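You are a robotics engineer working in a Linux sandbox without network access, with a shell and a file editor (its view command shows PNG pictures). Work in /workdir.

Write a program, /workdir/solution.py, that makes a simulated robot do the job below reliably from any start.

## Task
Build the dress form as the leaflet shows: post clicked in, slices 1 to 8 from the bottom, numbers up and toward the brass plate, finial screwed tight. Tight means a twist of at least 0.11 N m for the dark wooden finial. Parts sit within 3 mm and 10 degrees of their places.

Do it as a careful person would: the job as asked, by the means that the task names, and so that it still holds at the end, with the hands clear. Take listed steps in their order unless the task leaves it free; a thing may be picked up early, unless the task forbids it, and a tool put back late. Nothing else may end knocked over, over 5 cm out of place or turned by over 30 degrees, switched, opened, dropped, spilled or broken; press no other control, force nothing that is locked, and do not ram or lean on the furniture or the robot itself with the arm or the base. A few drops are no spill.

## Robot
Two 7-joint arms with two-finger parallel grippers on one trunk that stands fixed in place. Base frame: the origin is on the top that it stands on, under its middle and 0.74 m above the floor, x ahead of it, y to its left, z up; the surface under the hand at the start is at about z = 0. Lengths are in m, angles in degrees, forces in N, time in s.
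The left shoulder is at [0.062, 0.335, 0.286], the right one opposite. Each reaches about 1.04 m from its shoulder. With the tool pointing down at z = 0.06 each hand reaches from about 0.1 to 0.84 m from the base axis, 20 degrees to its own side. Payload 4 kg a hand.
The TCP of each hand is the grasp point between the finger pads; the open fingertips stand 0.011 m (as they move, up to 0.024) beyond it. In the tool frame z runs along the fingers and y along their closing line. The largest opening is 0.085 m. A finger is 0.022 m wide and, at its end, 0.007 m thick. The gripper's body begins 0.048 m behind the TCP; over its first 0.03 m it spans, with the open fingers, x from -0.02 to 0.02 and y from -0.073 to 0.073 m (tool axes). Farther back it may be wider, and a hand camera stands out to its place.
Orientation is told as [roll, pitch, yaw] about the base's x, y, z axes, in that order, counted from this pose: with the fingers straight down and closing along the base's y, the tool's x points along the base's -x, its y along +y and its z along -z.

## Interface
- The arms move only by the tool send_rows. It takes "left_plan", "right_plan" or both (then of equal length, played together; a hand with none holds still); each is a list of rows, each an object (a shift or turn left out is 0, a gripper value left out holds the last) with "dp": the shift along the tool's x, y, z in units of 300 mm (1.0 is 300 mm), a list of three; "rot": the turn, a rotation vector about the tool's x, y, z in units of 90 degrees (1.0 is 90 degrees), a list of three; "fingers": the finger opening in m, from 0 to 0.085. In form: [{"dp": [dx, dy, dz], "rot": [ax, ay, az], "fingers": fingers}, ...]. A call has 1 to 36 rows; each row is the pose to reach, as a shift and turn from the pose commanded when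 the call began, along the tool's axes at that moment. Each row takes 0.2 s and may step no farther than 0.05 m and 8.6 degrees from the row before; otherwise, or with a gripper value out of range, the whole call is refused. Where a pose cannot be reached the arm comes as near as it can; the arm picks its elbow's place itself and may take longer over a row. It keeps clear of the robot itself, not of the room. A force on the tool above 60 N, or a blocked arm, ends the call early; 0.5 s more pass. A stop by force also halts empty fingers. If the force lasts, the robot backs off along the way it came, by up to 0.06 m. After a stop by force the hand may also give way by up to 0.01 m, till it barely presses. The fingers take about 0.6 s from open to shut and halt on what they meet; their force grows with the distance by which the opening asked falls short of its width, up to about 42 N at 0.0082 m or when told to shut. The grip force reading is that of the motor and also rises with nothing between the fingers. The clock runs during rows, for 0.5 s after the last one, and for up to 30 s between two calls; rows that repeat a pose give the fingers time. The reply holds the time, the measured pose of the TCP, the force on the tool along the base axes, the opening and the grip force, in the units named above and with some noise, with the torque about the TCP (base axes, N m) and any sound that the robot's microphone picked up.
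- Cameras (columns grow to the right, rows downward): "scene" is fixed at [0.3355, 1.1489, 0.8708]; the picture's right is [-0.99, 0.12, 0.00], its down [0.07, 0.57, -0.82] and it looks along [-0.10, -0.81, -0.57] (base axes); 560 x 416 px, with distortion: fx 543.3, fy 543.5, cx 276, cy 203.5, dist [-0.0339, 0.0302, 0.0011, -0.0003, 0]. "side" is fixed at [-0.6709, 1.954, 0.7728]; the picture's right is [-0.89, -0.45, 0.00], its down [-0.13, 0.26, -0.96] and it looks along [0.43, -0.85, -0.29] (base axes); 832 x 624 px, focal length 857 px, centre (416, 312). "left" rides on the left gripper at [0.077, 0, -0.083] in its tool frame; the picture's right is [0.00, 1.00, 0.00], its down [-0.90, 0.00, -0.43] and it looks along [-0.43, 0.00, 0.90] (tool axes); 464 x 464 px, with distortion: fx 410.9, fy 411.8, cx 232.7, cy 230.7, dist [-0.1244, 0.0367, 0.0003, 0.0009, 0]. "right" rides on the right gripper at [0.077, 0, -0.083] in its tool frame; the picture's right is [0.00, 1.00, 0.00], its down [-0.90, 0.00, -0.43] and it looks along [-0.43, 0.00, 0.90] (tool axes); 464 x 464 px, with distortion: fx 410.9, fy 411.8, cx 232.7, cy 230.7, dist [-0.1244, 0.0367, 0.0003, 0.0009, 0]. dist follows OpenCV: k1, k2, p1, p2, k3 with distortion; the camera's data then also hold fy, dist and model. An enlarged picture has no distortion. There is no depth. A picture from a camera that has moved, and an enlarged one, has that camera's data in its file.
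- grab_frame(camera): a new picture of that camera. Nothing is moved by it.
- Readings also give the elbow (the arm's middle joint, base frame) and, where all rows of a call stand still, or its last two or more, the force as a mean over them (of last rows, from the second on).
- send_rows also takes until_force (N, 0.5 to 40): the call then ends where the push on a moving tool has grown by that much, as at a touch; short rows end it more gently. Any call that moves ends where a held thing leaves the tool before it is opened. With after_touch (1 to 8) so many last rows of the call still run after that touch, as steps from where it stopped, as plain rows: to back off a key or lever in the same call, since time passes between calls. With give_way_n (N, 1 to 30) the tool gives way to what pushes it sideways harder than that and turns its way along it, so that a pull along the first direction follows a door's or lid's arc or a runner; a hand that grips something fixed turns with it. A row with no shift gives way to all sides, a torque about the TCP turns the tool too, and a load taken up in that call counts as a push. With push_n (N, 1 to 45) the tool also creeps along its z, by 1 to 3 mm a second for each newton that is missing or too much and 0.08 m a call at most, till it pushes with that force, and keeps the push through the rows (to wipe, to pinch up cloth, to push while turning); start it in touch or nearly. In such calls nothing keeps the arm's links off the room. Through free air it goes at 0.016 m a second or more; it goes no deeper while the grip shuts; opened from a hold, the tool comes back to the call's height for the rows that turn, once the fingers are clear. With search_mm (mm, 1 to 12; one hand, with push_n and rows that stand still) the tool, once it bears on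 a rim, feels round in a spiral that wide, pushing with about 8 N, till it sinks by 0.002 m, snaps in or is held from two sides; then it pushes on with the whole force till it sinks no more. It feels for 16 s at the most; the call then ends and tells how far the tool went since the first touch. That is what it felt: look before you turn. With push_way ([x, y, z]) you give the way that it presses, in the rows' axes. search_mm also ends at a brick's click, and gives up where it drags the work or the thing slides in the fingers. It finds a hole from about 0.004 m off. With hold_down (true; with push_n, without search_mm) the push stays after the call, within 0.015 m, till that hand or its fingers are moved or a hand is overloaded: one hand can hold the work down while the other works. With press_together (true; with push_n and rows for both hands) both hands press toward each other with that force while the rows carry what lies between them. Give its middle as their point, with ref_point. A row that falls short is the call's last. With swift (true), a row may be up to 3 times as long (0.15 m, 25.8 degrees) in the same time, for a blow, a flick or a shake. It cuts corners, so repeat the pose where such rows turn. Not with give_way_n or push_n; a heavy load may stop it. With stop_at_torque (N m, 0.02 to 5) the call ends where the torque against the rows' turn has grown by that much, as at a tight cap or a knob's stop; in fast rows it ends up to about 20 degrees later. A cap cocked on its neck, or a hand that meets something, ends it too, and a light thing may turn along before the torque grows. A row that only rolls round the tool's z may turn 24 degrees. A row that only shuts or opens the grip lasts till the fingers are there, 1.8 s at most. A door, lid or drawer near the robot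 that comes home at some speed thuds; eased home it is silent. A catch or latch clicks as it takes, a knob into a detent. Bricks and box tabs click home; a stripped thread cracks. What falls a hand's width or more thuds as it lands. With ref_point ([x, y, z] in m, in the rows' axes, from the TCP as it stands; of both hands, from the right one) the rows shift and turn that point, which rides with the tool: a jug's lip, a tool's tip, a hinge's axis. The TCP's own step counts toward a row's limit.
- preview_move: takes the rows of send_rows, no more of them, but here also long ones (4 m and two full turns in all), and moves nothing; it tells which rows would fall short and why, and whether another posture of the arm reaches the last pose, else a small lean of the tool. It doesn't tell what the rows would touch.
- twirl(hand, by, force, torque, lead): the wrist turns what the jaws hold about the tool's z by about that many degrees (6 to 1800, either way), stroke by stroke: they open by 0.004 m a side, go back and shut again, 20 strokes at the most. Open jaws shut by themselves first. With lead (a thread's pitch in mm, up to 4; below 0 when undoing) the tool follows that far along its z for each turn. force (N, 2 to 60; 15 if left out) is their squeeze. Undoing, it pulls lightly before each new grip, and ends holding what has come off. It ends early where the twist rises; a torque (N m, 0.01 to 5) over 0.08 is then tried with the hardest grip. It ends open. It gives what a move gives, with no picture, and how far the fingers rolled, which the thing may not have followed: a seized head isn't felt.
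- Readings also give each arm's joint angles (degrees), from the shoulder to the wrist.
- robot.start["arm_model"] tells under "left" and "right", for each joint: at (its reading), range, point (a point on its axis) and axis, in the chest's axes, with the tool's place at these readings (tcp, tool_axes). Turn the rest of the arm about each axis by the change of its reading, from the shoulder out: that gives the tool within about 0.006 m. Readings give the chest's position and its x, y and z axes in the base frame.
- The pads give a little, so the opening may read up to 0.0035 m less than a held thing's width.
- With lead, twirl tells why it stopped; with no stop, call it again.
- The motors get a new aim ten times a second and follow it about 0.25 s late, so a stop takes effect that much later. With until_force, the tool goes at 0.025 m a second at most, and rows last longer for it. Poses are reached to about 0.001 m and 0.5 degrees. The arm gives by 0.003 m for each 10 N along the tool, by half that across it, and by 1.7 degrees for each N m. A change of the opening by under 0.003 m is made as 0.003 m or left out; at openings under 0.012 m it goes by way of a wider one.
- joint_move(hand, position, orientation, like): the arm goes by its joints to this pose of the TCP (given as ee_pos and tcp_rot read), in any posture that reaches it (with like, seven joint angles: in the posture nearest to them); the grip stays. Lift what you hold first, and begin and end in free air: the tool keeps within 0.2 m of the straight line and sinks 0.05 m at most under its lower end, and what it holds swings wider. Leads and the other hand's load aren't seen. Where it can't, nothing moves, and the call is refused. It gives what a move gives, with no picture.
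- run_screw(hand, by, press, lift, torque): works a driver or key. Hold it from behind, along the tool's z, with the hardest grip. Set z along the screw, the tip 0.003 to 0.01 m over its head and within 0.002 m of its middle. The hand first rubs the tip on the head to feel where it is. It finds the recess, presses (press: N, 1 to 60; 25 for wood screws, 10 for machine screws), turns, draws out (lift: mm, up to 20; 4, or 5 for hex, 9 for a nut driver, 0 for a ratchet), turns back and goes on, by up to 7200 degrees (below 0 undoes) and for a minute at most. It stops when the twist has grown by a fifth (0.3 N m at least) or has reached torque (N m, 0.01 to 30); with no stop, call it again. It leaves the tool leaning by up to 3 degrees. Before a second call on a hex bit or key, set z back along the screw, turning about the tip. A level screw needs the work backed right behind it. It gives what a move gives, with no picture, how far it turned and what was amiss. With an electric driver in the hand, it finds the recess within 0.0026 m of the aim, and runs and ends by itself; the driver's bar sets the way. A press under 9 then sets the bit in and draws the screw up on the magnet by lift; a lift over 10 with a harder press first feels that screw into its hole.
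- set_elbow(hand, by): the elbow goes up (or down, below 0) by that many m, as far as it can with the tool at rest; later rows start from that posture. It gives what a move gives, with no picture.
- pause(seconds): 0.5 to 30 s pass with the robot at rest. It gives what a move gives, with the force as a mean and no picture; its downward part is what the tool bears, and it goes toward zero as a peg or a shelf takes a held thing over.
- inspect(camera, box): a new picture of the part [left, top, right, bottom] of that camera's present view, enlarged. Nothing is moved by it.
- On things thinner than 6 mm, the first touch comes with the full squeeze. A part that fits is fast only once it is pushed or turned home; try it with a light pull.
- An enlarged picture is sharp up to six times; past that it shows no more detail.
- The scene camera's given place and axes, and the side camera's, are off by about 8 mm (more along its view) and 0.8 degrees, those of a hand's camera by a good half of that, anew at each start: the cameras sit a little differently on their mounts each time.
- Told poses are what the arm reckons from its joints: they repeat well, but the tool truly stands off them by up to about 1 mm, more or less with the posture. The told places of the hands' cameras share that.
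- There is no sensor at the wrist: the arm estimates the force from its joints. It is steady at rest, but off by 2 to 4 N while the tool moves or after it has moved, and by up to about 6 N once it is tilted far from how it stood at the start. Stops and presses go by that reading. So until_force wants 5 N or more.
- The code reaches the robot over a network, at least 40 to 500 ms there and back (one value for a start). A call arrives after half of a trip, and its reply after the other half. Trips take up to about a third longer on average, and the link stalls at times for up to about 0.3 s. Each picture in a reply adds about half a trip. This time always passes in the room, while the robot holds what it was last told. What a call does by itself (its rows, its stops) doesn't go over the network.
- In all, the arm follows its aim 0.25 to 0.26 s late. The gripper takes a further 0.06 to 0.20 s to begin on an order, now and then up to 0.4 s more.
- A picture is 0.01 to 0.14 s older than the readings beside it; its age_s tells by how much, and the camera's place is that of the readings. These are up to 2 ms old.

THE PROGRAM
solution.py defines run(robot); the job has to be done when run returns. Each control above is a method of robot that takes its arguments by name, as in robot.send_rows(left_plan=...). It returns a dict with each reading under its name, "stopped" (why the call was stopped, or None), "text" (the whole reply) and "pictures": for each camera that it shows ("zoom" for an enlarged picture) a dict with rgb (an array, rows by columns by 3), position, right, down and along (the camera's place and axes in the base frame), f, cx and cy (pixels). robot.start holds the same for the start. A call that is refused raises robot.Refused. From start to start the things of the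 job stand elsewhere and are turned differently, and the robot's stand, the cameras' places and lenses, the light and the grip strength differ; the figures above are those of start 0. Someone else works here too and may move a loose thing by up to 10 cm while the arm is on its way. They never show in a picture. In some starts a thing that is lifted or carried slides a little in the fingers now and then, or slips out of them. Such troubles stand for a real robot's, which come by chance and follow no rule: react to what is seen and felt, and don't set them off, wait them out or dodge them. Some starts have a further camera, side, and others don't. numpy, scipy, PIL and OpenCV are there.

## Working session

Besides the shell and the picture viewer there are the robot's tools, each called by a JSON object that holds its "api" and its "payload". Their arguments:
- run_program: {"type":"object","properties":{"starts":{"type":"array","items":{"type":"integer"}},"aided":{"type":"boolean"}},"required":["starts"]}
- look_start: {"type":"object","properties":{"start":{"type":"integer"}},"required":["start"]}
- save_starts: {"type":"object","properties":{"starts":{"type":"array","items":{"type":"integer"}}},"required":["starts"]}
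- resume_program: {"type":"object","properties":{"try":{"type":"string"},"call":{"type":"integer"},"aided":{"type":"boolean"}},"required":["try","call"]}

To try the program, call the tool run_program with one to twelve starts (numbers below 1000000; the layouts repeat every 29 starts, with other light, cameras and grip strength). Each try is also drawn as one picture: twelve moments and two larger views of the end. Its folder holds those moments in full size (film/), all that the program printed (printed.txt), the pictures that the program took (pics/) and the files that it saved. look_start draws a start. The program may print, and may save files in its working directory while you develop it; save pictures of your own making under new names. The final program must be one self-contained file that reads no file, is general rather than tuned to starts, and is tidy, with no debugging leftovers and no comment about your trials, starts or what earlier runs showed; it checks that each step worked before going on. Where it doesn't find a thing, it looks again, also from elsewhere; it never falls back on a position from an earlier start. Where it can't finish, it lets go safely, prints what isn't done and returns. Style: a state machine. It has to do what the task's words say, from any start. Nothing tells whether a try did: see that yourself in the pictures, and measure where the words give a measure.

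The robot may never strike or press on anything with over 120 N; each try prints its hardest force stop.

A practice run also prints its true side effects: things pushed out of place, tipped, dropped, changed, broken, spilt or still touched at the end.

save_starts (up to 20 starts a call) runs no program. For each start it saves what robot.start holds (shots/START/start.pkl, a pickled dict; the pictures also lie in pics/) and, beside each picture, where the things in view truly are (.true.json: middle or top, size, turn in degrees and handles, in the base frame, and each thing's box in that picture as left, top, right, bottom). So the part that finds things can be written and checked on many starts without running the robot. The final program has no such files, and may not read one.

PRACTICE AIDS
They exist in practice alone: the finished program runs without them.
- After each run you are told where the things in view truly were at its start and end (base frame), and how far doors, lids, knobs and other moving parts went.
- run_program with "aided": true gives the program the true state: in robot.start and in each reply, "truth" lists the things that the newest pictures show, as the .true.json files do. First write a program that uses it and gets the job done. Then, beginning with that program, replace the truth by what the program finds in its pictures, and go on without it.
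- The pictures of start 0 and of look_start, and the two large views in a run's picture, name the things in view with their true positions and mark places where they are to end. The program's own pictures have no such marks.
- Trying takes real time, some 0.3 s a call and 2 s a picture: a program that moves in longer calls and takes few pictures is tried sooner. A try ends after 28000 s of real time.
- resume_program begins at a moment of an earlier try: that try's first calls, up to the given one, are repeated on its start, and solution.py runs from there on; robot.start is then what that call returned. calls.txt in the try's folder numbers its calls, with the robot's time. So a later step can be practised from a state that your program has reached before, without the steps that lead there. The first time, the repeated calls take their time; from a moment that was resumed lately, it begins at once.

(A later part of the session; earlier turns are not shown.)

```bash
cd /workdir && wc -l src/*.py && cat src/k_job.py
```

```text
   148 src/a_geometry.py
   132 src/b_kinematics.py
   218 src/c_arm.py
   106 src/d_camera.py
    66 src/dev.py
   131 src/e_shapes.py
   130 src/f_fitting.py
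   280 src/g_finding.py
   138 src/h_table.py
   147 src/i_looking.py
   297 src/j_planning.py
   419 src/k_job.py
  2212 total


# --------------------------------------------------------------------------------------------------------------
# The job, as a state machine: each state does one step, checks it, and returns the next state
# --------------------------------------------------------------------------------------------------------------

TOUCH = 7.0
SQUEEZE = 0.009
PUSHES = (18, 25, 32, 39, 45, 45)
TWIST, FIRM_TWIST, MOST_TURNING = 0.15, 0.2, 3000
FINIAL_HOLD = 0.0324
MOST_TROUBLES, MOST_RESTS = 9, 6

# Where to try for a hole (mm), along the camera's view, in which it judges less well, and across it.
PROBES = sorted(((0.5 * i, 0.8 * j) for i in range(-7, 8) for j in range(-2, 3) if (i + j) % 2 == 0),
                key=lambda probe: np.hypot(probe[0] / 2, probe[1]))[:21]

# How a held part may have slid (mm) and tipped (degrees) between the pads.
SLIPS = [(0, 0), (4, 0), (-4, 0), (8, 0), (-8, 0), (12, 0), (6, 12), (6, -12), (16, 0), (14, 12), (14, -12)]


def without_spin(old, body):
    """The body's pose, turned about its own axis so as to be as like the old pose as it can be."""
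    return pose(swing_onto(old[:3, 2], body.pose[:3, 2]) @ old[:3, :3], body.pose[:3, 3])


class Job:
    def __init__(self, robot):
        self.crew = Crew(robot)
        self.table, self.planner = self.crew.table, Planner(self.crew)
        self.name, self.plan, self.arm = 'post', None, self.crew.right
        self.on_part = self.width = self.squeezed_to = self.seated = None
        self.troubles = self.rests = self.searches = 0
        self.last_seen = np.array([0.37, 0.1])
        self.form_in_doubt = self.tight = False

    def run(self, state):
        while state:
            snapshot(self, state)  # DEV
            try:
                state = state()
            except Trouble as trouble:
                print(f'{self.name}: {trouble}')
                log('TROUBLE', self.name, trouble)  # DEV
                self.troubles += 1
                state = self.recover if self.troubles < MOST_TROUBLES else self.give_up

    @property
    def shape(self):
        return SHAPES[self.name]

    @property
    def held(self):
        return Body(self.shape, self.arm.tool @ inverse(self.on_part))

    @property
    def holding(self):
        return self.on_part is not None and self.arm.opening > self.squeezed_to + 3 * MM

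    @property
    def clicked(self):
        return any(re.search('snap|click', sound) for sound in self.arm.link.sounds)

    def close_up(self, body):
        return self.arm.camera.shoot(body.middle, np.linalg.norm(body.shape.half[[0, 2]]) + 0.012)

    def hold(self, on_part):
        """Note how the hand holds the part; None when it is empty."""
        self.on_part, self.arm.load = on_part, np.zeros((0, 4))
        if on_part is not None:
            points = apply(inverse(on_part), self.shape.points[::len(self.shape.points) // 60])
            self.arm.load = np.column_stack([points, np.full(len(points), 2 * MM)])

    def check_hold(self):
        if not self.holding:
            raise Trouble('it slipped out of the fingers')

    def look_in_hand(self, covers=()):
        """Measure how the part lies in the fingers."""
        self.check_hold()
        tool, shape = self.arm.tool, POST_END if self.name == 'post' else self.shape
        before, pads = Body(shape, self.held.pose), tool @ pose(place=(0, 0, 0.012))
        play = (0.002, 0.0005, 0.002, 0.5, 4, 0.5) if self.name == 'post' else (0.004, 0.001, 0.004, 4, 8, 4)
        picture, fits = self.close_up(before), []
        for slide, tip in SLIPS:
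            tipped = pads @ pose(turn(Y, tip)) @ inverse(pads) @ before.pose
            body = Body(shape, shifted(tipped, -slide * MM * before.pose[:3, 2]))
            fits.append(fit(body, [picture], play, NARROWING[1:], covers, about=pads))
            if body.match > 0.75:
                break
        body = fit(max(fits, key=lambda body: body.match), [picture], play, NARROWING[3:], covers, about=pads)
        log('in hand', round(body.match, 2), (body.middle - before.middle) @ tool[:3, :3] * 1000, rotation_vector((inverse(before.pose) @ body.pose)[:3, :3]))  # DEV
        seen_as('hand', picture, body)  # DEV
        if body.match < 0.4:
            raise Trouble('it is not seen in the fingers')
        self.hold(inverse(without_spin(before.pose, body) if self.name in ROUND else body.pose) @ tool)

    def sink(self, goal, step, force=TOUCH):
        """Go gently straight to the goal, or to a touch before it. Returns how far above it the hand is."""
        self.arm.glide(goal, step=step, until_force=force)
        return self.arm.tool[2, 3] - goal[2, 3]

    def let_go(self):
        self.arm.grip(max(self.width + RELEASE + MM, 0.02))
        self.hold(None)

    def seen_at(self, frame):
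        """The part as the hand's camera sees it close to that pose on the form, or None."""
        expected = Body(self.shape, frame)
        picture, covers = self.close_up(expected), [body for body in self.table.form if body.shape is not self.shape]
        body = fit(Body(self.shape, frame), [picture], (0.005, 0.005, 0.005, 2, 2, 10), covers=covers)
        seen_as('seated', picture, body)  # DEV
        log('SEATED', self.name, round(body.match, 2), (body.middle - expected.middle) * 1000, rotation_vector((inverse(frame) @ body.pose)[:3, :3]))  # DEV
        return body if body.match > 0.4 and np.linalg.norm(body.middle - expected.middle) < 4 * MM else None

    # The states

    def look_around(self):
        """Calibrate each camera, and survey the table on its side."""
        crew, table = self.crew, self.table
        for self.arm in (crew.right, crew.left):
            if not self.arm.calibrated:
                crew.calibrate(self.arm)
                log('cal', self.arm.name, self.arm.camera.correction[:3, 3], rotation_vector(self.arm.camera.correction[:3, :3]), table.foot.pose[:3, 3])  # DEV
            if not table.leaflet:
                crew.find_leaflet(self.arm)
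            if self.arm.name in table.unseen:
                crew.survey(self.arm, np.array([0.37, table.middle + 0.24 * self.arm.side]), 70 * self.arm.side)
                del table.unseen[self.arm.name]
        table.unseen.clear()
        return self.choose

    def choose(self):
        """Plan the next carry of the part whose turn it is."""
        waiting = [name for name in SEATS if name not in self.table.built]
        if self.form_in_doubt:
            return self.check_form
        if not waiting:
            return self.finish if self.tight else self.screw_on
        self.name = waiting[0]
        if self.name not in self.table.loose:
            return self.search
        body = self.table.loose[self.name]
        self.last_seen = body.middle[:2]
        self.plan = self.planner.plan(self.name, body) or self.planner.out_of_corner(self.name, body)
        if not self.plan and self.troubles > 1 and self.rests < MOST_RESTS:
            return self.slide
        if not self.plan or (self.plan.rest is not None and self.rests >= MOST_RESTS):
            del self.table.loose[self.name]
            raise Trouble('there is no way to take it')
        self.arm = self.plan.arm
        log('PLAN', self.name, self.arm.name, 'lean', round(np.degrees(np.arctan2(self.plan.grasp.on_part[2, 0], -self.plan.grasp.on_part[2, 2]))), 'cost', round(self.plan.cost), 'rest', None if self.plan.rest is None else self.plan.rest[:3, 3], self.plan.grasp.on_part[:3, 3] * 1000, self.plan.grasp.opening)  # DEV
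        return self.approach

    def search(self):
        """Look for the part: where it last was, and then all over the table, from changing sides."""
        table = self.table
        places = [(0.37, 0.24), (0.37, -0.24), (0.3, 0), (0.4, 0.45), (0.4, -0.45), (0.18, 0.15), (0.18, -0.15)]
        places = [np.array([x, table.middle + y]) for x, y in places]
        places = [self.last_seen] + sorted(places, key=lambda place: np.linalg.norm(place - self.last_seen))
        for place in places:
            self.searches += 1
            self.arm = self.crew.nearest(place)
            with suppress(NoWay):
                self.crew.survey(self.arm, place, self.arm.side * (70, 0, -60, 110)[self.searches % 4])
            if self.name in table.loose:
                return self.choose
        table.loose.clear()
        raise Trouble('it was not found')

    def slide(self):
        """Drag a part that the fingers cannot get round to where it has more room."""
        paths = self.planner.slides(self.name, self.table.loose[self.name])
        self.rests += 1
        if not paths:
            del self.table.loose[self.name]
            raise Trouble('it is hemmed in')
        arm = self.arm = self.crew.nearest(self.last_seen)
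        arm.grip(0)
        _, start, end = paths[self.crew.travel(arm, paths)]
        del self.table.loose[self.name]
        arm.glide(shifted(start, 0.025 * Z))
        if self.sink(shifted(start, -5 * MM * Z), 0.003) < 15 * MM:
            arm.press(shifted(arm.aim, (end - start)[:3, 3]), TOUCH, step=0.004)
        arm.glide(shifted(arm.aim, HOVER * Z), opening=0.06)
        self.last_seen = end[:2, 3]
        return self.search

    def approach(self):
        """Go over the part, and see that it still lies where it did."""
        table, arm, grasp = self.table, self.arm, self.plan.grasp
        known = table.loose[self.name]
        self.planner.tried.append((self.name, grasp.tool))
        arm.grip(grasp.opening)
        self.crew.travel(arm, [[backed(grasp.tool, HOVER), grasp.tool]])
        picture, covers = self.close_up(known), table.bodies(self.name)
        tilting = 0.02 if self.name == 'post' else 5
        body = Body(self.shape, known.pose)
        for rising, reaches in ((0.0005, NARROWING), (0.0001, NARROWING[3:])):
            table.settle(fit(body, [picture], (0.01, 0.01, rising, tilting, tilting, 10), reaches, covers))
        seen_as('look', picture, body)  # DEV
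        change = (body.pose if self.name.startswith('slice') else without_spin(known.pose, body)) @ inverse(known.pose)
        log('look', round(body.match, 2), (body.middle - known.middle) * 1000, rotation_vector(change[:3, :3]), 'tilt', round(body.tilt))  # DEV
        table.loose[self.name], grasp.tool = body, change @ grasp.tool
        off = np.linalg.norm(body.middle - known.middle) > 6 * MM
        if body.match < (0.7 if off else 0.5):
            del table.loose[self.name]
        if off or self.name not in table.loose:
            raise Trouble('it does not lie where it did')
        return self.take

    def take(self):
        """Close the fingers on the part and lift it."""
        arm, grasp, taper = self.arm, self.plan.grasp, self.shape.taper
        del self.table.loose[self.name]
        arm.glide(backed(grasp.tool, 0.04))
        reached = self.sink(grasp.tool, 0.005) < 2.5 * MM
        self.squeezed_to = grasp.width - taper / 2 - SQUEEZE if self.name != 'post' else 0
        if reached:
            arm.grip(self.squeezed_to)
        if not (reached and -4 * MM - 0.6 * taper < arm.opening - grasp.width < 3 * MM):
            arm.grip(grasp.opening)
            arm.glide(backed(grasp.tool, HOVER))
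            raise Trouble('the fingers did not get hold of it')
        self.width = arm.opening
        self.hold(grasp.on_part)
        arm.glide(shifted(grasp.tool, 0.01 * Z), shifted(grasp.tool, HOVER * Z), step=0.012)
        self.check_hold()
        if self.plan.rest is None:
            self.look_in_hand()
            return self.carry
        self.rests += 1
        return self.put_down

    def put_down(self):
        """Put the part down on its rest, or else back where it lay, to take it anew."""
        table, arm, grasp = self.table, self.arm, self.plan.grasp
        tool = grasp.tool if self.plan.rest is None else self.plan.rest @ grasp.on_part
        self.crew.travel(arm, [self.planner.rest_path(tool)])
        self.last_seen = tool[:2, 3]
        self.check_hold()
        with suppress(Trouble):
            self.look_in_hand()
        points = apply(tool @ inverse(self.on_part), self.shape.points)
        tool = shifted(tool, (table.floor(points, -3 * MM) - points[:, 2]).max(initial=0) * Z)
        arm.glide(shifted(tool, 0.012 * Z))
        self.sink(shifted(tool, -0.5 * MM * Z), 0.002)
        body = table.settled(self.name, self.held)
        self.let_go()
        arm.glide(backed(arm.aim, HOVER))
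        picture = self.close_up(body)
        fit(body, [picture], (0.02, 0.02, 0.001, 0.5, 0.5, 20), covers=table.bodies())
        log('put down', round(body.match, 2), body.middle, body.tilt)  # DEV
        seen_as('rest', picture, body)  # DEV
        if body.match > 0.6:
            table.loose[self.name] = table.settle(body)
        return self.choose

    def carry(self):
        """Bring the part to the form, and see exactly where the post's tip, or the foot's slot, is."""
        table, arm, name = self.table, self.arm, self.name
        goals = seat_poses(name, table.seat(name))
        costs = self.planner.goal_costs(name, [Grasp(arm.tool, self.on_part, self.width, 0, 0)], goals, 4 * MM)[0]
        if not np.isfinite(costs.min()) or abs((self.on_part - self.plan.grasp.on_part)[2, 3]) > 0.011:
            raise Trouble('it has shifted too far in the fingers')
        goals = goals[costs <= costs.min() + 30]
        seated = goals[self.crew.travel(arm, [self.planner.seat_path(name, goal, self.on_part) for goal in goals])]
        self.look_in_hand(table.form)
        self.form_in_doubt, foot = True, table.foot
        if name == 'post':
            picture = arm.camera.shoot(foot.middle, 0.07)
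            seen = fit(Body(foot.shape, foot.pose), [picture], (0.005, 0.005, 2e-4, 0.05, 0.05, 3), covers=[self.held])
        else:
            picture = arm.camera.shoot(apply(foot.pose, (0, 0, POST_TOP - 0.011)), 0.028)
            seen = find_post_top(picture, foot.pose, table.built, self.held)
        stands = pose(turn(Z, heading(seen.pose[:3, 0])), np.append(seen.middle[:2], foot.pose[2, 3]))
        seen_as('top', picture, seen)  # DEV
        log('top', round(seen.match, 2), (stands - foot.pose)[:3, 3] * 1000, round(heading((inverse(foot.pose) @ stands)[:3, 0]), 1))  # DEV
        if seen.match < 0.5:
            raise Trouble('the form is not seen where it stood')
        self.seated = stands @ inverse(foot.pose) @ seated
        foot.pose = between(foot.pose, stands, 0.5)
        return self.click_in if name == 'post' else self.thread

    def over(self, top, height, offset=(0, 0, 0)):
        """The tool pose that holds the part as on its seat, but with its underside that far over the top."""
        return shifted(self.seated @ self.on_part, (top + height - SEATS[self.name]) * Z + offset)

    def feel_in(self, top, depth):
        """Lower the part by the depth past the top; where it bears on the rim, lift it and try again close by."""
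        aside = unit((self.seated @ self.on_part)[:3, 1] * (1, 1, 0))
        self.arm.glide(self.over(top, OVER_TIP))
        for ahead, side in PROBES:
            offset = MM * (ahead * np.cross(aside, Z) + side * aside)
            self.look_in_hand(self.table.form)
            self.arm.glide(self.over(top, 0.006, offset), self.over(top, 0.0025, offset), step=0.008)
            if self.sink(self.over(top, -depth, offset), 0.0015) < 2 * MM:
                self.seated = shifted(self.seated, offset)
                return
            log('blocked at', self.held.pose[:3, 3], offset)  # DEV
            self.arm.glide(self.over(top, 0.008, offset), step=0.01)
        raise Trouble('it does not go in')

    def click_in(self):
        """Bring the tenon into the foot's slot, and push, harder and harder, till it is heard to click."""
        arm = self.arm
        arm.link.sounds.clear()
        self.feel_in(SHAPES['foot'].height, 0.012)
        self.sink(self.over(SEATS['post'], 0), 0.002)
        for force in PUSHES:
            arm.press(arm.aim, force, rest=8)
            if self.clicked:
                log('snap at', force, self.held.pose[:3, 3])  # DEV
                return self.leave
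        arm.glide(shifted(arm.aim, -0.015 * Z), arm.aim, step=MM)
        if not self.clicked:
            raise Trouble('it did not click in')
        return self.leave

    def thread(self):
        """Lower the part over the post's tip and down to its seat."""
        seat = SEATS[self.name]
        self.feel_in(POST_TOP, min(0.03, POST_TOP - seat))
        for _ in range(3):
            if self.sink(self.over(seat, -MM), 0.005) < 7 * MM:
                return self.leave
            log('jammed at', self.held.pose[:3, 3])  # DEV
            self.look_in_hand(self.table.form)
            self.arm.glide(self.over(self.held.pose[2, 3], 2 * MM), step=0.003)
        raise Trouble('it does not go down the post')

    def leave(self):
        """Let go, draw back, and see that the part sits on its seat."""
        self.let_go()
        self.arm.glide(withdrawn(self.arm.aim), step=0.015)
        self.last_seen = self.seated[:2, 3]
        if not self.seen_at(self.seated):
            raise Trouble('it is not seen on its seat')
        self.form_in_doubt = False
        return self.tick_off

    def tick_off(self):
        self.table.built.append(self.name)
        self.troubles = self.rests = 0
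        return self.choose

    def check_form(self):
        """After a trouble at the form: see where it stands, and whether the part has come to its seat after all."""
        table, name = self.table, self.name
        self.form_in_doubt = False
        self.arm = self.crew.find_form(self.arm)
        log('form at', table.foot.pose[:3, 3], heading(table.foot.pose[:3, 0]), table.foot.match)  # DEV
        if name not in table.missing():
            return self.choose
        if name == 'post':
            return self.tick_off if self.clicked else self.choose
        body = Body(self.shape, table.seat(name))
        place, picture = body.middle, self.close_up(body)
        fit(body, [picture], (0.005, 0.005, 0.003, 2, 2, 10), covers=table.form)
        seen_as('check', picture, body)  # DEV
        there = likeness(name, body, [picture]) > SURE and np.linalg.norm(body.middle - place) < 8 * MM
        return self.tick_off if there else self.choose

    def screw_on(self):
        """Take the finial from straight above, screw it down, and try twice that it takes the twist."""
        arm, seat = self.arm, self.table.seat('finial')
        tools = [seat @ pose(hand_axes(azimuth, 0), FINIAL_HOLD * Z) for azimuth in range(0, 360, 30)]
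        arm.grip(0.045)
        tool = tools[self.crew.travel(arm, [[withdrawn(tool), tool] for tool in tools])]
        self.form_in_doubt = True
        finial = self.seen_at(seat) or self.seen_at(shifted(seat, -THREAD_LENGTH * Z))
        if not finial:
            self.table.built.remove('finial')
            raise Trouble('it is not seen on the post')
        tool = shifted(tool, finial.middle - Body(self.shape, seat).middle)
        if self.sink(tool, 0.005) > 2.5 * MM:
            raise Trouble('the fingers do not get round it')
        taut = arm.twirl(MOST_TURNING, TWIST) and (arm.twirl(30, FIRM_TWIST) or arm.twirl(30, TWIST))
        arm.grip(0.045)
        arm.glide(withdrawn(arm.aim), step=0.015)
        if not (self.seen_at(shifted(finial.pose, (SEATS['finial'] - THREAD_LENGTH - finial.pose[2, 3]) * Z)) and taut):
            raise Trouble('it is not screwed down tight')
        self.tight = True
        return self.finish

    def recover(self):
        """Get clear of the form, and put back what the hand holds."""
        table, arm = self.table, self.arm
        if self.on_part is not None and not self.holding:
            self.last_seen = arm.tool[:2, 3]
            self.let_go()
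        if self.on_part is None:
            return self.look_around if table.unseen else self.choose
        part = self.held.pose
        if np.linalg.norm((part - table.foot.pose)[:2, 3]) < 0.02:
            top = SHAPES['foot'].height if self.name == 'post' else POST_TOP
            self.sink(shifted(arm.aim, max(top + OVER_TIP - part[2, 3], 0) * Z), 0.005, 15)
        self.plan.rest = None
        return self.put_down

    def finish(self):
        self.crew.clear_away()
        print('The dress form is built.')

    def give_up(self):
        """Let go safely, and tell what is not done."""
        for step in (self.recover, self.put_down, self.let_go):
            with suppress(Trouble):
                if self.on_part is not None:
                    step()
        self.crew.clear_away()
        undone = [name for name in SEATS if name not in self.table.built] + ['tightening the finial'] * (not self.tight)
        print('Not done:', ', '.join(undone))


def run(robot):
    robot = Spy(robot)  # DEV
    job = Job(robot)
    job.run(job.look_around)
```

```bash
cd /workdir && cat src/a_geometry.py src/b_kinematics.py src/c_arm.py
```

```text
import itertools
import re
from contextlib import suppress
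from dataclasses import dataclass, field
from functools import cached_property

import cv2
import numpy as np
from scipy import ndimage
from scipy.sparse.csgraph import dijkstra
from scipy.spatial.transform import Rotation

# --------------------------------------------------------------------------------------------------------------
# Geometry. Lengths are in metres, angles in degrees, poses are 4 x 4 matrices in the base frame.
# --------------------------------------------------------------------------------------------------------------

MM = 0.001
FAR = 0.15
X, Y, Z = np.eye(3)
TOOL_DOWN = np.diag([-1.0, 1.0, -1.0])


class Trouble(Exception):
    """A step did not work out."""


class NoWay(Trouble):
    """The arm has no clear way to where it should go; it has not moved."""


class Refusal(Trouble):
    """The robot refused a call; it has not moved."""


def unit(v):
    return v / np.maximum(np.linalg.norm(v, axis=-1, keepdims=True), 1e-12)


def turn(axis, degrees):
    """Rotation matrices about an axis, for one angle or an array of them."""
    angle = np.radians(degrees)[..., None, None]
    cross = np.cross(np.eye(3), axis)
    return np.eye(3) + np.sin(angle) * cross + (1 - np.cos(angle)) * (cross @ cross)


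def pose(axes=np.eye(3), place=(0, 0, 0)):
    result = np.eye(4)
    result[:3, :3], result[:3, 3] = axes, place
    return result


def shifted(frame, by):
    return pose(place=by) @ frame


def inverse(frame):
    return pose(frame[:3, :3].T, -frame[:3, :3].T @ frame[:3, 3])


def apply(frame, points):
    return np.asarray(points, float) @ frame[:3, :3].T + frame[:3, 3]


def rotation_vector(axes):
    return Rotation.from_matrix(axes).as_rotvec(degrees=True)


def from_rotation_vector(vector):
    return Rotation.from_rotvec(vector, degrees=True).as_matrix()


def angle_between(a, b):
    return float(np.degrees(np.arccos(np.clip(unit(a) @ unit(b), -1, 1))))


def swing_onto(old, new):
    """The least turn that brings one direction onto another."""
    return turn(unit(np.cross(old, new)), angle_between(old, new))


def heading(vector):
    return float(np.degrees(np.arctan2(vector[1], vector[0])))


def direction(degrees):
    return turn(Z, degrees) @ X


def meeting_point(eyes, rays, near):
    """The point nearest to all the rays; where they leave it open, the one near the given point."""
    across = [np.eye(3) - np.outer(ray, ray) for ray in rays] + [0.02 * np.eye(3)]
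    return np.linalg.solve(sum(across), sum(a @ eye for a, eye in zip(across, [*eyes, near])))


def axes_along(z, x_hint=X):
    """Axes with the given z, and x as near to the hint as it can be."""
    z = unit(np.asarray(z, float))
    if abs(z @ unit(x_hint)) > 0.999:
        x_hint = np.roll(x_hint, 1)
    y = unit(np.cross(z, x_hint))
    return np.column_stack([np.cross(y, z), y, z])


def hand_axes(azimuth, lean):
    """Tool axes with the wrist leaning toward the azimuth; a positive lean brings the camera over the fingers."""
    return turn(Z, azimuth) @ turn(Y, lean) @ TOOL_DOWN


def between(start, end, share):
    """The pose at that share of the straight way between two poses."""
    swing = rotation_vector(start[:3, :3].T @ end[:3, :3])
    place = start[:3, 3] + share * (end[:3, 3] - start[:3, 3])
    return pose(start[:3, :3] @ from_rotation_vector(share * swing), place)


@dataclass
class Solid:
    """A box about the origin of its frame; rounding its upright edges makes it a cylinder or an oval."""
    frame: np.ndarray
    half: tuple
    rounding: float = 0.0


def distances(points, solids):
    """The distance of each point from the nearest of the solids, negative inside; at most FAR."""
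    flat = points.reshape(-1, 3)
    nearest = np.full(len(flat), FAR)
    for solid in solids:
        out = np.abs(flat @ solid.frame[:3, :3] - solid.frame[:3, 3] @ solid.frame[:3, :3]) - solid.half
        close = np.flatnonzero((out[:, 0] < nearest) & (out[:, 1] < nearest) & (out[:, 2] < nearest))
        a, b, up = out[close, 0] + solid.rounding, out[close, 1] + solid.rounding, out[close, 2]
        side = np.hypot(np.maximum(a, 0), np.maximum(b, 0)) + np.minimum(np.maximum(a, b), 0) - solid.rounding
        gap = np.hypot(np.maximum(side, 0), np.maximum(up, 0)) + np.minimum(np.maximum(side, up), 0)
        nearest[close] = np.minimum(nearest[close], gap)
    return nearest.reshape(points.shape[:-1])


def rod(start, end, radius):
    start, end = np.asarray(start, float), np.asarray(end, float)
    length = np.linalg.norm(end - start)
    return Solid(pose(axes_along(end - start), (start + end) / 2), (radius, radius, length / 2), radius)


def barrier(point, normal):
    """Everything behind a plane."""
    normal = np.asarray(normal, float)
    return Solid(pose(axes_along(normal), np.asarray(point) - 2 * normal), (4, 4, 2))


# --------------------------------------------------------------------------------------------------------------
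# The robot's shape and kinematics
# --------------------------------------------------------------------------------------------------------------

WIDEST = 0.085
CAMERA_PLACE = np.array([0.077, 0.0, -0.083])
CAMERA_LEAN = 25.6
MAST = [rod((0.05, 0, 0), (-0.11, 0, 0.85), 0.03), Solid(pose(place=(0.04, 0, 0.03)), (0.09, 0.06, 0.045))]
SWIVELS = np.arange(-80.0, 81.0, 16.0)
JOINT_MARGIN = 7.0
LINK_MARGIN = 0.015


def tip_reach(opening):
    """How far the fingertips stand beyond the TCP."""
    return 0.024 - 0.057 + np.sqrt(0.057 ** 2 - (0.005 + 0.369 * opening) ** 2)


def hand_balls(opening):
    """Balls (x, y, z, radius; tool frame) that fill the gripper, its cameras and the wrist."""
    tip, half = tip_reach(opening), opening / 2
    crank = np.radians(39 - 46 * opening / WIDEST)
    outer_link = np.linspace((half + 0.024, tip - 0.052), (0.0306 + 0.03 * np.cos(crank), 0.0317 * np.sin(crank) - 0.0835), 4)
    inner_link = np.linspace((half + 0.009, tip - 0.046), (0.0132, -0.0775), 4)[:3]
    quarter = [(0.0102, half + y, tip - 0.0008, 0.0008) for y in (0.0008, 0.0067)]
    quarter += [(x, half + 0.0038, tip - back, 0.0038) for x in (0.0025, 0.0075) for back in (0.0038, 0.010)]
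    quarter += [(0.005, half + 0.007, tip - back, 0.007) for back in (0.016, 0.027, 0.038)]
    quarter += [(0.006, y, z, 0.009) for y, z in outer_link] + [(0.012, y, z, 0.009) for y, z in inner_link]
    side = quarter + [(-x, y, z, radius) for x, y, z, radius in quarter]
    side += [(0, 0.036, -0.083, 0.019), (0, 0.018, -0.072, 0.021), (0.060, 0.029, -0.157, 0.023),
             (-0.045, 0.008, -0.095, 0.011), (-0.045, 0.008, -0.114, 0.011),
             (0.088, 0.006, -0.095, 0.010), (0.091, 0.006, -0.108, 0.010)]
    middle = [(0, 0, -0.066, 0.019), (0, 0, -0.095, 0.024), (0.076, 0, -0.103, 0.015), (0.060, 0, -0.157, 0.023)]
    middle += [(x, 0, -0.053, 0.005) for x in (-0.014, 0.014)] + [(x, 0, -0.102, 0.017) for x in (0.033, 0.056)]
    middle += [(0, 0, z, 0.040) for z in (-0.135, -0.165, -0.195, -0.225)]
    return np.array(side + [(x, -y, z, radius) for x, y, z, radius in side] + middle)


def ball_gaps(frames, balls, solids):
    """The least gap between the solids and the balls, for each of the frames that carry the balls."""
    centres = np.einsum('nij,kj->nki', frames[:, :3, :3], balls[:, :3]) + frames[:, None, :3, 3]
    return (distances(centres, solids) - balls[:, 3]).min(axis=1)


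def euler_zyz(axes, flip):
    first = np.arctan2(flip * axes[..., 1, 2], flip * axes[..., 0, 2])
    second = flip * np.arccos(np.clip(axes[..., 2, 2], -1, 1))
    third = np.arctan2(flip * axes[..., 2, 1], -flip * axes[..., 2, 0])
    return np.degrees(np.stack([first, second, third], axis=-1))


class Kinematics:
    """Forward and inverse kinematics of one arm, for whole arrays of postures at once."""

    def __init__(self, model, chest):
        self.limits = np.array(model['range'], float)
        self.axes = unit(np.array(model['axis']) @ chest[:3, :3].T)
        self.points = apply(chest, model['point'])
        self.tool = chest @ pose(np.array(model['tool_axes']).T, model['tcp'])
        tool, points, axes = self.forward(-np.array(model['at'])[None])
        self.tool, self.points, self.axes = tool[0], points[0], axes[0]
        self.signs = np.sign([axis[1 if i % 2 else 2] for i, axis in enumerate(self.axes)])
        self.shoulder = np.append(self.points[0, :2], self.points[1, 2])
        self.upper, self.fore = self.points[3, 2] - self.points[1, 2], self.points[5, 2] - self.points[3, 2]
        self.hand = self.tool[2, 3] - self.points[5, 2]
        self.column = rod(self.shoulder * (1, 1, 0), self.shoulder + 0.04 * Z, 0.05)

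    def forward(self, joints):
        """Tool poses, and the points and axes of the joints."""
        axes, place = np.tile(np.eye(3), (len(joints), 1, 1)), np.zeros((len(joints), 3))
        joint_points, joint_axes = [], []
        for axis, point, angle in zip(self.axes, self.points, joints.T):
            joint_points.append(axes @ point + place)
            joint_axes.append(axes @ axis)
            axes = axes @ turn(axis, angle)
            place = joint_points[-1] - axes @ point
        tool = np.tile(np.eye(4), (len(joints), 1, 1))
        tool[:, :3, :3], tool[:, :3, 3] = axes @ self.tool[:3, :3], axes @ self.tool[:3, 3] + place
        return tool, np.stack(joint_points, axis=1), np.stack(joint_axes, axis=1)

    def postures(self, frames):
        """Joint angles [frame, way, joint] for each way to hold elbow, shoulder and wrist; NaN where there are none."""
        ways = np.array(list(itertools.product(SWIVELS, (1, -1), (1, -1))))
        goals = np.repeat(frames, len(ways), axis=0)
        swivel, shoulder_flip, wrist_flip = np.tile(ways, (len(frames), 1)).T
        wrist = goals[:, :3, 3] - self.hand * goals[:, :3, 2]
        for _ in range(3):
            joints = self._solve(wrist, goals[:, :3, :3], np.radians(swivel), shoulder_flip, wrist_flip)
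            miss = goals[:, :3, 3] - self.forward(joints)[0][:, :3, 3]
            wrist = wrist + miss
        joints[(np.linalg.norm(miss, axis=1) > 0.006) | (self.slack(joints) < JOINT_MARGIN)] = np.nan
        return joints.reshape(len(frames), len(ways), 7)

    def _solve(self, wrist, tool_axes, swivel, shoulder_flip, wrist_flip):
        line = unit(wrist - self.shoulder)
        span = np.clip(np.linalg.norm(wrist - self.shoulder, axis=1), 0.15, self.upper + self.fore - 0.004)[:, None]
        sideways = unit(np.cross(Z, line))
        outward = np.cos(swivel)[:, None] * np.cross(line, sideways) + np.sin(swivel)[:, None] * sideways
        along = (span ** 2 + self.upper ** 2 - self.fore ** 2) / (2 * span)
        elbow = along * line + np.sqrt(self.upper ** 2 - along ** 2) * outward
        upper, fore = unit(elbow), unit(span * line - elbow)
        hinge = self.signs[3] * unit(np.cross(upper, fore))
        bend = self.signs[3] * np.degrees(np.arccos(np.clip((upper * fore).sum(axis=1), -1, 1)))
        upper_axes = np.stack([np.cross(hinge, upper), hinge, upper], axis=2)
        wrist_axes = (upper_axes @ turn(Y, bend)).transpose(0, 2, 1) @ tool_axes @ self.tool[:3, :3].T
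        return self.signs * np.column_stack([euler_zyz(upper_axes, shoulder_flip), bend,
                                             euler_zyz(wrist_axes, wrist_flip)])

    def slack(self, joints):
        return np.minimum(joints - self.limits[:, 0], self.limits[:, 1] - joints).min(axis=-1)

    def gaps(self, joints, solids):
        """Tool poses, and the least gap between the arm's links and the solids or the robot itself."""
        tool, points, _ = self.forward(joints)
        shoulder, elbow, wrist = points[:, 1, None], points[:, 3, None], points[:, 5, None]
        share = np.linspace(0, 1, 8)[:, None]
        upper, fore = shoulder + share[3:] * (elbow - shoulder), elbow + share * (wrist - elbow)
        hand = wrist + share * (tool[:, None, :3, 3] - wrist)
        links = distances(np.concatenate([upper, fore, hand[:, :3]], axis=1), solids + MAST) - 0.052
        column = distances(np.concatenate([fore[:, 5:], hand], axis=1), [self.column]) - 0.06
        folded = np.linalg.norm(upper[:, :, None] - hand[:, None, 2:], axis=3) - 0.12
        return tool, np.minimum.reduce([links.min(axis=1), column.min(axis=1), folded.min(axis=(1, 2))])

    def solids(self, joints):
        """The arm as an obstacle for the other one."""
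        tool, points, _ = (value[0] for value in self.forward(joints[None]))
        shoulder, elbow, wrist = points[1], points[3], points[5]
        hand = Solid(tool @ pose(place=(0.022, 0, -0.078)), (0.082, 0.076, 0.102), 0.04)
        return [self.column, hand] + [rod(a - 0.04 * unit(b - a), b + 0.04 * unit(b - a), 0.055) for a, b in
                                      ((shoulder, elbow), (elbow, wrist), (wrist, apply(tool, (0, 0, -0.18))))]


# --------------------------------------------------------------------------------------------------------------
# Moving an arm and taking its pictures
# --------------------------------------------------------------------------------------------------------------

ROADMAPS = ((0.03, 120), (0.016, 120), (0.014, 10))  # The room to keep, and how many random postures to draw.
GIVE = (1, 1, 2)  # How the arm yields along the tool's axes; a push aimed that much aside comes out straight.


class Link:
    """The robot's controls, the newest readings, and the sounds heard so far."""

    def __init__(self, robot):
        self.robot, self.readings, self.sounds = robot, robot.start, []

    def call(self, control, **arguments):
        try:
            reply = getattr(self.robot, control)(**arguments)
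        except self.robot.Refused as refusal:
            raise Refusal(f'{control} was refused: {refusal}') from None
        if 'left_ee_pos' in reply:
            self.readings = reply
        self.sounds += re.findall('heard: (.*)', reply.get('text', ''))
        return reply


class Arm:
    def __init__(self, link, name):
        start = link.readings
        self.link, self.name, self.side = link, name, 1 if name == 'left' else -1
        self.kinematics = Kinematics(start['arm_model'][name],
                                     pose(np.array(start['chest axes']).T, start['chest position']))
        self.camera = Camera(self)
        self.aim = self.tool
        self.load, self.random = np.zeros((0, 4)), np.random.default_rng(0)
        self.parked, self.parked_solids, self.calibrated, self.trail = False, [], False, []

    def reading(self, what):
        return np.array(self.link.readings[f'{self.name}_{what}'])

    @property
    def tool(self):
        swing = Rotation.from_euler('xyz', self.reading('tcp_rot'), degrees=True).as_matrix()
        return pose(swing @ TOOL_DOWN, self.reading('ee_pos'))

    @property
    def joints(self):
        return self.reading('joint angles')

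    @property
    def opening(self):
        return float(self.reading('width'))

    @property
    def balls(self):
        return np.vstack([hand_balls(self.opening), self.load])

    def glide(self, *goals, step=0.03, opening=None, rest=0, **options):
        """Go through the poses along straight lines. Returns the reply."""
        frames, last = [], self.aim
        for goal in goals:
            swing = np.linalg.norm(rotation_vector(last[:3, :3].T @ goal[:3, :3]))
            count = int(np.ceil(max(np.linalg.norm(goal[:3, 3] - last[:3, 3]) / step, swing / 8, 1)))
            frames += [between(last, goal, (i + 1) / count) for i in range(count)]
            last = goal
        frames += [last] * rest
        self.parked = False
        for first in range(0, len(frames), 36):
            chunk, rows = frames[first:first + 36], []
            for frame in chunk:
                change = inverse(self.aim) @ frame
                rows.append({'dp': (change[:3, 3] / 0.3).tolist(), 'rot': (rotation_vector(change[:3, :3]) / 90).tolist()})
                if opening is not None:
                    rows[-1]['fingers'] = float(np.clip(opening, 0, WIDEST))
            reply = self.link.call('send_rows', **{f'{self.name}_plan': rows}, **options)
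            fell_short = 'out of reach' in reply['text']
            self.aim = self.tool if reply['stopped'] or fell_short or 'push_n' in options else chunk[-1]
            if fell_short:
                raise Trouble(f'the {self.name} hand fell short of its goal')
            if reply['stopped']:
                break
        return reply

    def press(self, goal, force, **options):
        """Go to the goal, or stay there, while pushing straight down with that force."""
        return self.glide(goal, push_n=force, push_way=unit(-self.aim[2, :3] * GIVE).tolist(), **options)

    def grip(self, opening):
        return self.glide(self.aim, opening=opening)

    def twirl(self, by, twist):
        """Screw on what is between the fingers, by so many degrees at the most. Tells whether it took the twist."""
        while by >= 30:
            reply = self.link.call('twirl', hand=self.name, by=min(by, 720), force=20, torque=twist, lead=THREAD_PITCH / MM)
            self.aim, by = self.tool, by - max(reply['fingers rolled'], 90)
            if reply['stopped']:
                return 'twist' in reply['stopped']
        return False

    def gaps(self, joints, solids, balls):
        tool, links = self.kinematics.gaps(joints, solids)
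        return np.minimum(links, ball_gaps(tool, balls, solids + MAST + [self.kinematics.column]))

    def rate_postures(self, paths, solids):
        """For each straight-line path [path, frame]: the cost of each posture that can follow it, and its joints."""
        joints = self.kinematics.postures(paths.reshape(-1, 4, 4)).reshape(*paths.shape[:2], -1, 7)
        jumps = np.abs(np.diff(joints, axis=1)).max(axis=(1, 3), initial=0)
        usable = np.isfinite(joints).all(axis=(1, 3)) & (jumps < 70)
        cost = np.full(usable.shape, np.inf)
        chosen = joints.transpose(0, 2, 1, 3)[usable]
        if len(chosen):
            gap = self.kinematics.gaps(chosen.reshape(-1, 7), solids)[1].reshape(chosen.shape[:2]).min(axis=1)
            slack = self.kinematics.slack(chosen).min(axis=1)
            straight = np.abs(chosen[..., [3, 5]]).min(axis=(1, 2))
            swivel = np.repeat(SWIVELS, 4)[np.nonzero(usable)[1]]
            rating = (0.5 * np.abs(swivel) + 4 * np.maximum(22 - slack, 0) + 1500 * np.maximum(0.06 - gap, 0)
                      + 3 * np.maximum(30 - straight, 0) + np.maximum(np.abs(chosen[:, 0, [0, 2, 4]]) - 90, 0).sum(axis=1))
            cost[usable] = np.where(gap > LINK_MARGIN, rating, np.inf)
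        return cost, joints[:, 0]

    def effort(self, joints, start=None):
        change = np.abs(np.nan_to_num(joints) - (self.joints if start is None else start))
        return 0.35 * change.max(axis=-1) + 0.05 * change.sum(axis=-1)

    def travel(self, paths, solids):
        """Go round the solids to the beginning of whichever of the paths suits the arm best. Returns its index."""
        paths = np.array(paths)
        cost, joints = self.rate_postures(paths, solids)
        cost += self.effort(joints)
        cost[ball_gaps(paths[:, 0], self.balls, solids) < 0.004] = np.inf
        for roadmap, flat in itertools.product(ROADMAPS, np.argsort(cost, axis=None)[:5]):
            index, way = np.unravel_index(flat, cost.shape)
            route = self.route(joints[index, way], solids, *roadmap) if np.isfinite(cost[index, way]) else None
            if route is not None:
                self.trail = (self.trail + route[:-1])[-10:]
                self.follow(route, paths[index, 0])
                return int(index)
        raise NoWay(f'no clear way for the {self.name} arm')

    def route(self, goal, solids, margin, count):
        """The shortest chain of postures to the goal whose legs are clear, from the arm's trail and random ones."""
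        start, balls, limits = self.joints, self.balls, self.kinematics.limits
        ends = np.array([start, goal])
        end_gaps = self.gaps(ends, solids, balls)

        def roomy(steps):
            needed = end_gaps - 0.004 + 0.001 * np.abs(steps[:, None] - ends).max(axis=2)
            return (self.gaps(steps, solids, balls) >= np.minimum(needed.min(axis=1), margin)).all()

        def clear(a, b):
            steps = np.linspace(a, b, int(np.abs(b - a).max() / 2) + 2)
            return roomy(steps[::6]) and roomy(steps)

        def scattered(about, spread):
            postures = about + spread * self.random.normal(size=(len(spread), 7))
            return np.clip(postures, limits[:, 0] + JOINT_MARGIN, limits[:, 1] - JOINT_MARGIN)

        def way_out(posture):
            for _ in range(7):
                steps = scattered(posture, np.full((60, 1), 2.5))
                posture = steps[self.gaps(steps, solids, balls).argmax()]
                yield posture

        if clear(start, goal):
            return [start, goal]
        shares, spread = self.random.uniform(-0.1, 1.1, (500, 1)), self.random.uniform(6, 35, (500, 1))
        nodes = scattered(start + shares * (goal - start), spread)
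        nodes = nodes[self.gaps(nodes, solids, balls) > margin + 0.02][:count]
        nodes = np.vstack([start, goal, *way_out(start), *way_out(goal), *self.trail, nodes])
        length = 8 + np.linalg.norm(nodes[:, None] - nodes, axis=2) ** 1.15
        known = set()
        for _ in range(400):
            cost, before = dijkstra(length, indices=0, return_predecessors=True)
            if not np.isfinite(cost[1]):
                break
            chain = [1]
            while chain[0] != 0:
                chain.insert(0, before[chain[0]])
            for leg in zip(chain, chain[1:]):
                if leg not in known and not clear(*nodes[list(leg)]):
                    length[leg] = length[leg[::-1]] = np.inf
                    break
                known.add(leg)
            else:
                return list(nodes[chain])
        return None

    def follow(self, route, goal):
        """Go along the route in hops that stay close to straight lines; a short one that is refused goes by rows."""
        legs = list(zip(route, route[1:]))
        while legs:
            a, b = legs.pop(0)
            frames = self.kinematics.forward(np.linspace(a, b, 9))[0]
            track, end = frames[:, :3, 3], frames[-1] if legs else goal
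            bulge = np.linalg.norm(track - np.linspace(track[0], track[-1], 9), axis=1).max()
            straight = bulge < 0.1 and track[:, 2].min() > track[[0, -1], 2].min() - 0.025
            if straight and self.hop(end, b):
                continue
            if np.abs(b - a).max() > 16:
                legs[:0] = [(a, (a + b) / 2), ((a + b) / 2, b)]
            else:
                self.check_stop(self.glide(frames[4], end))

    def check_stop(self, reply):
        if reply['stopped']:
            raise Trouble(f'the {self.name} arm was stopped on its way: {reply["stopped"]}')

    def hop(self, goal, joints):
        """Go to the pose by the joints. Tells whether the robot took the move."""
        angles = Rotation.from_matrix(goal[:3, :3] @ TOOL_DOWN).as_euler('xyz', degrees=True)
        try:
            reply = self.link.call('joint_move', hand=self.name, position=goal[:3, 3].tolist(),
                                   orientation=angles.tolist(), like=joints.tolist())
        except Refusal:
            return False
        self.aim, self.parked = self.tool if reply['stopped'] else goal, False
        self.check_stop(reply)
        return True
```

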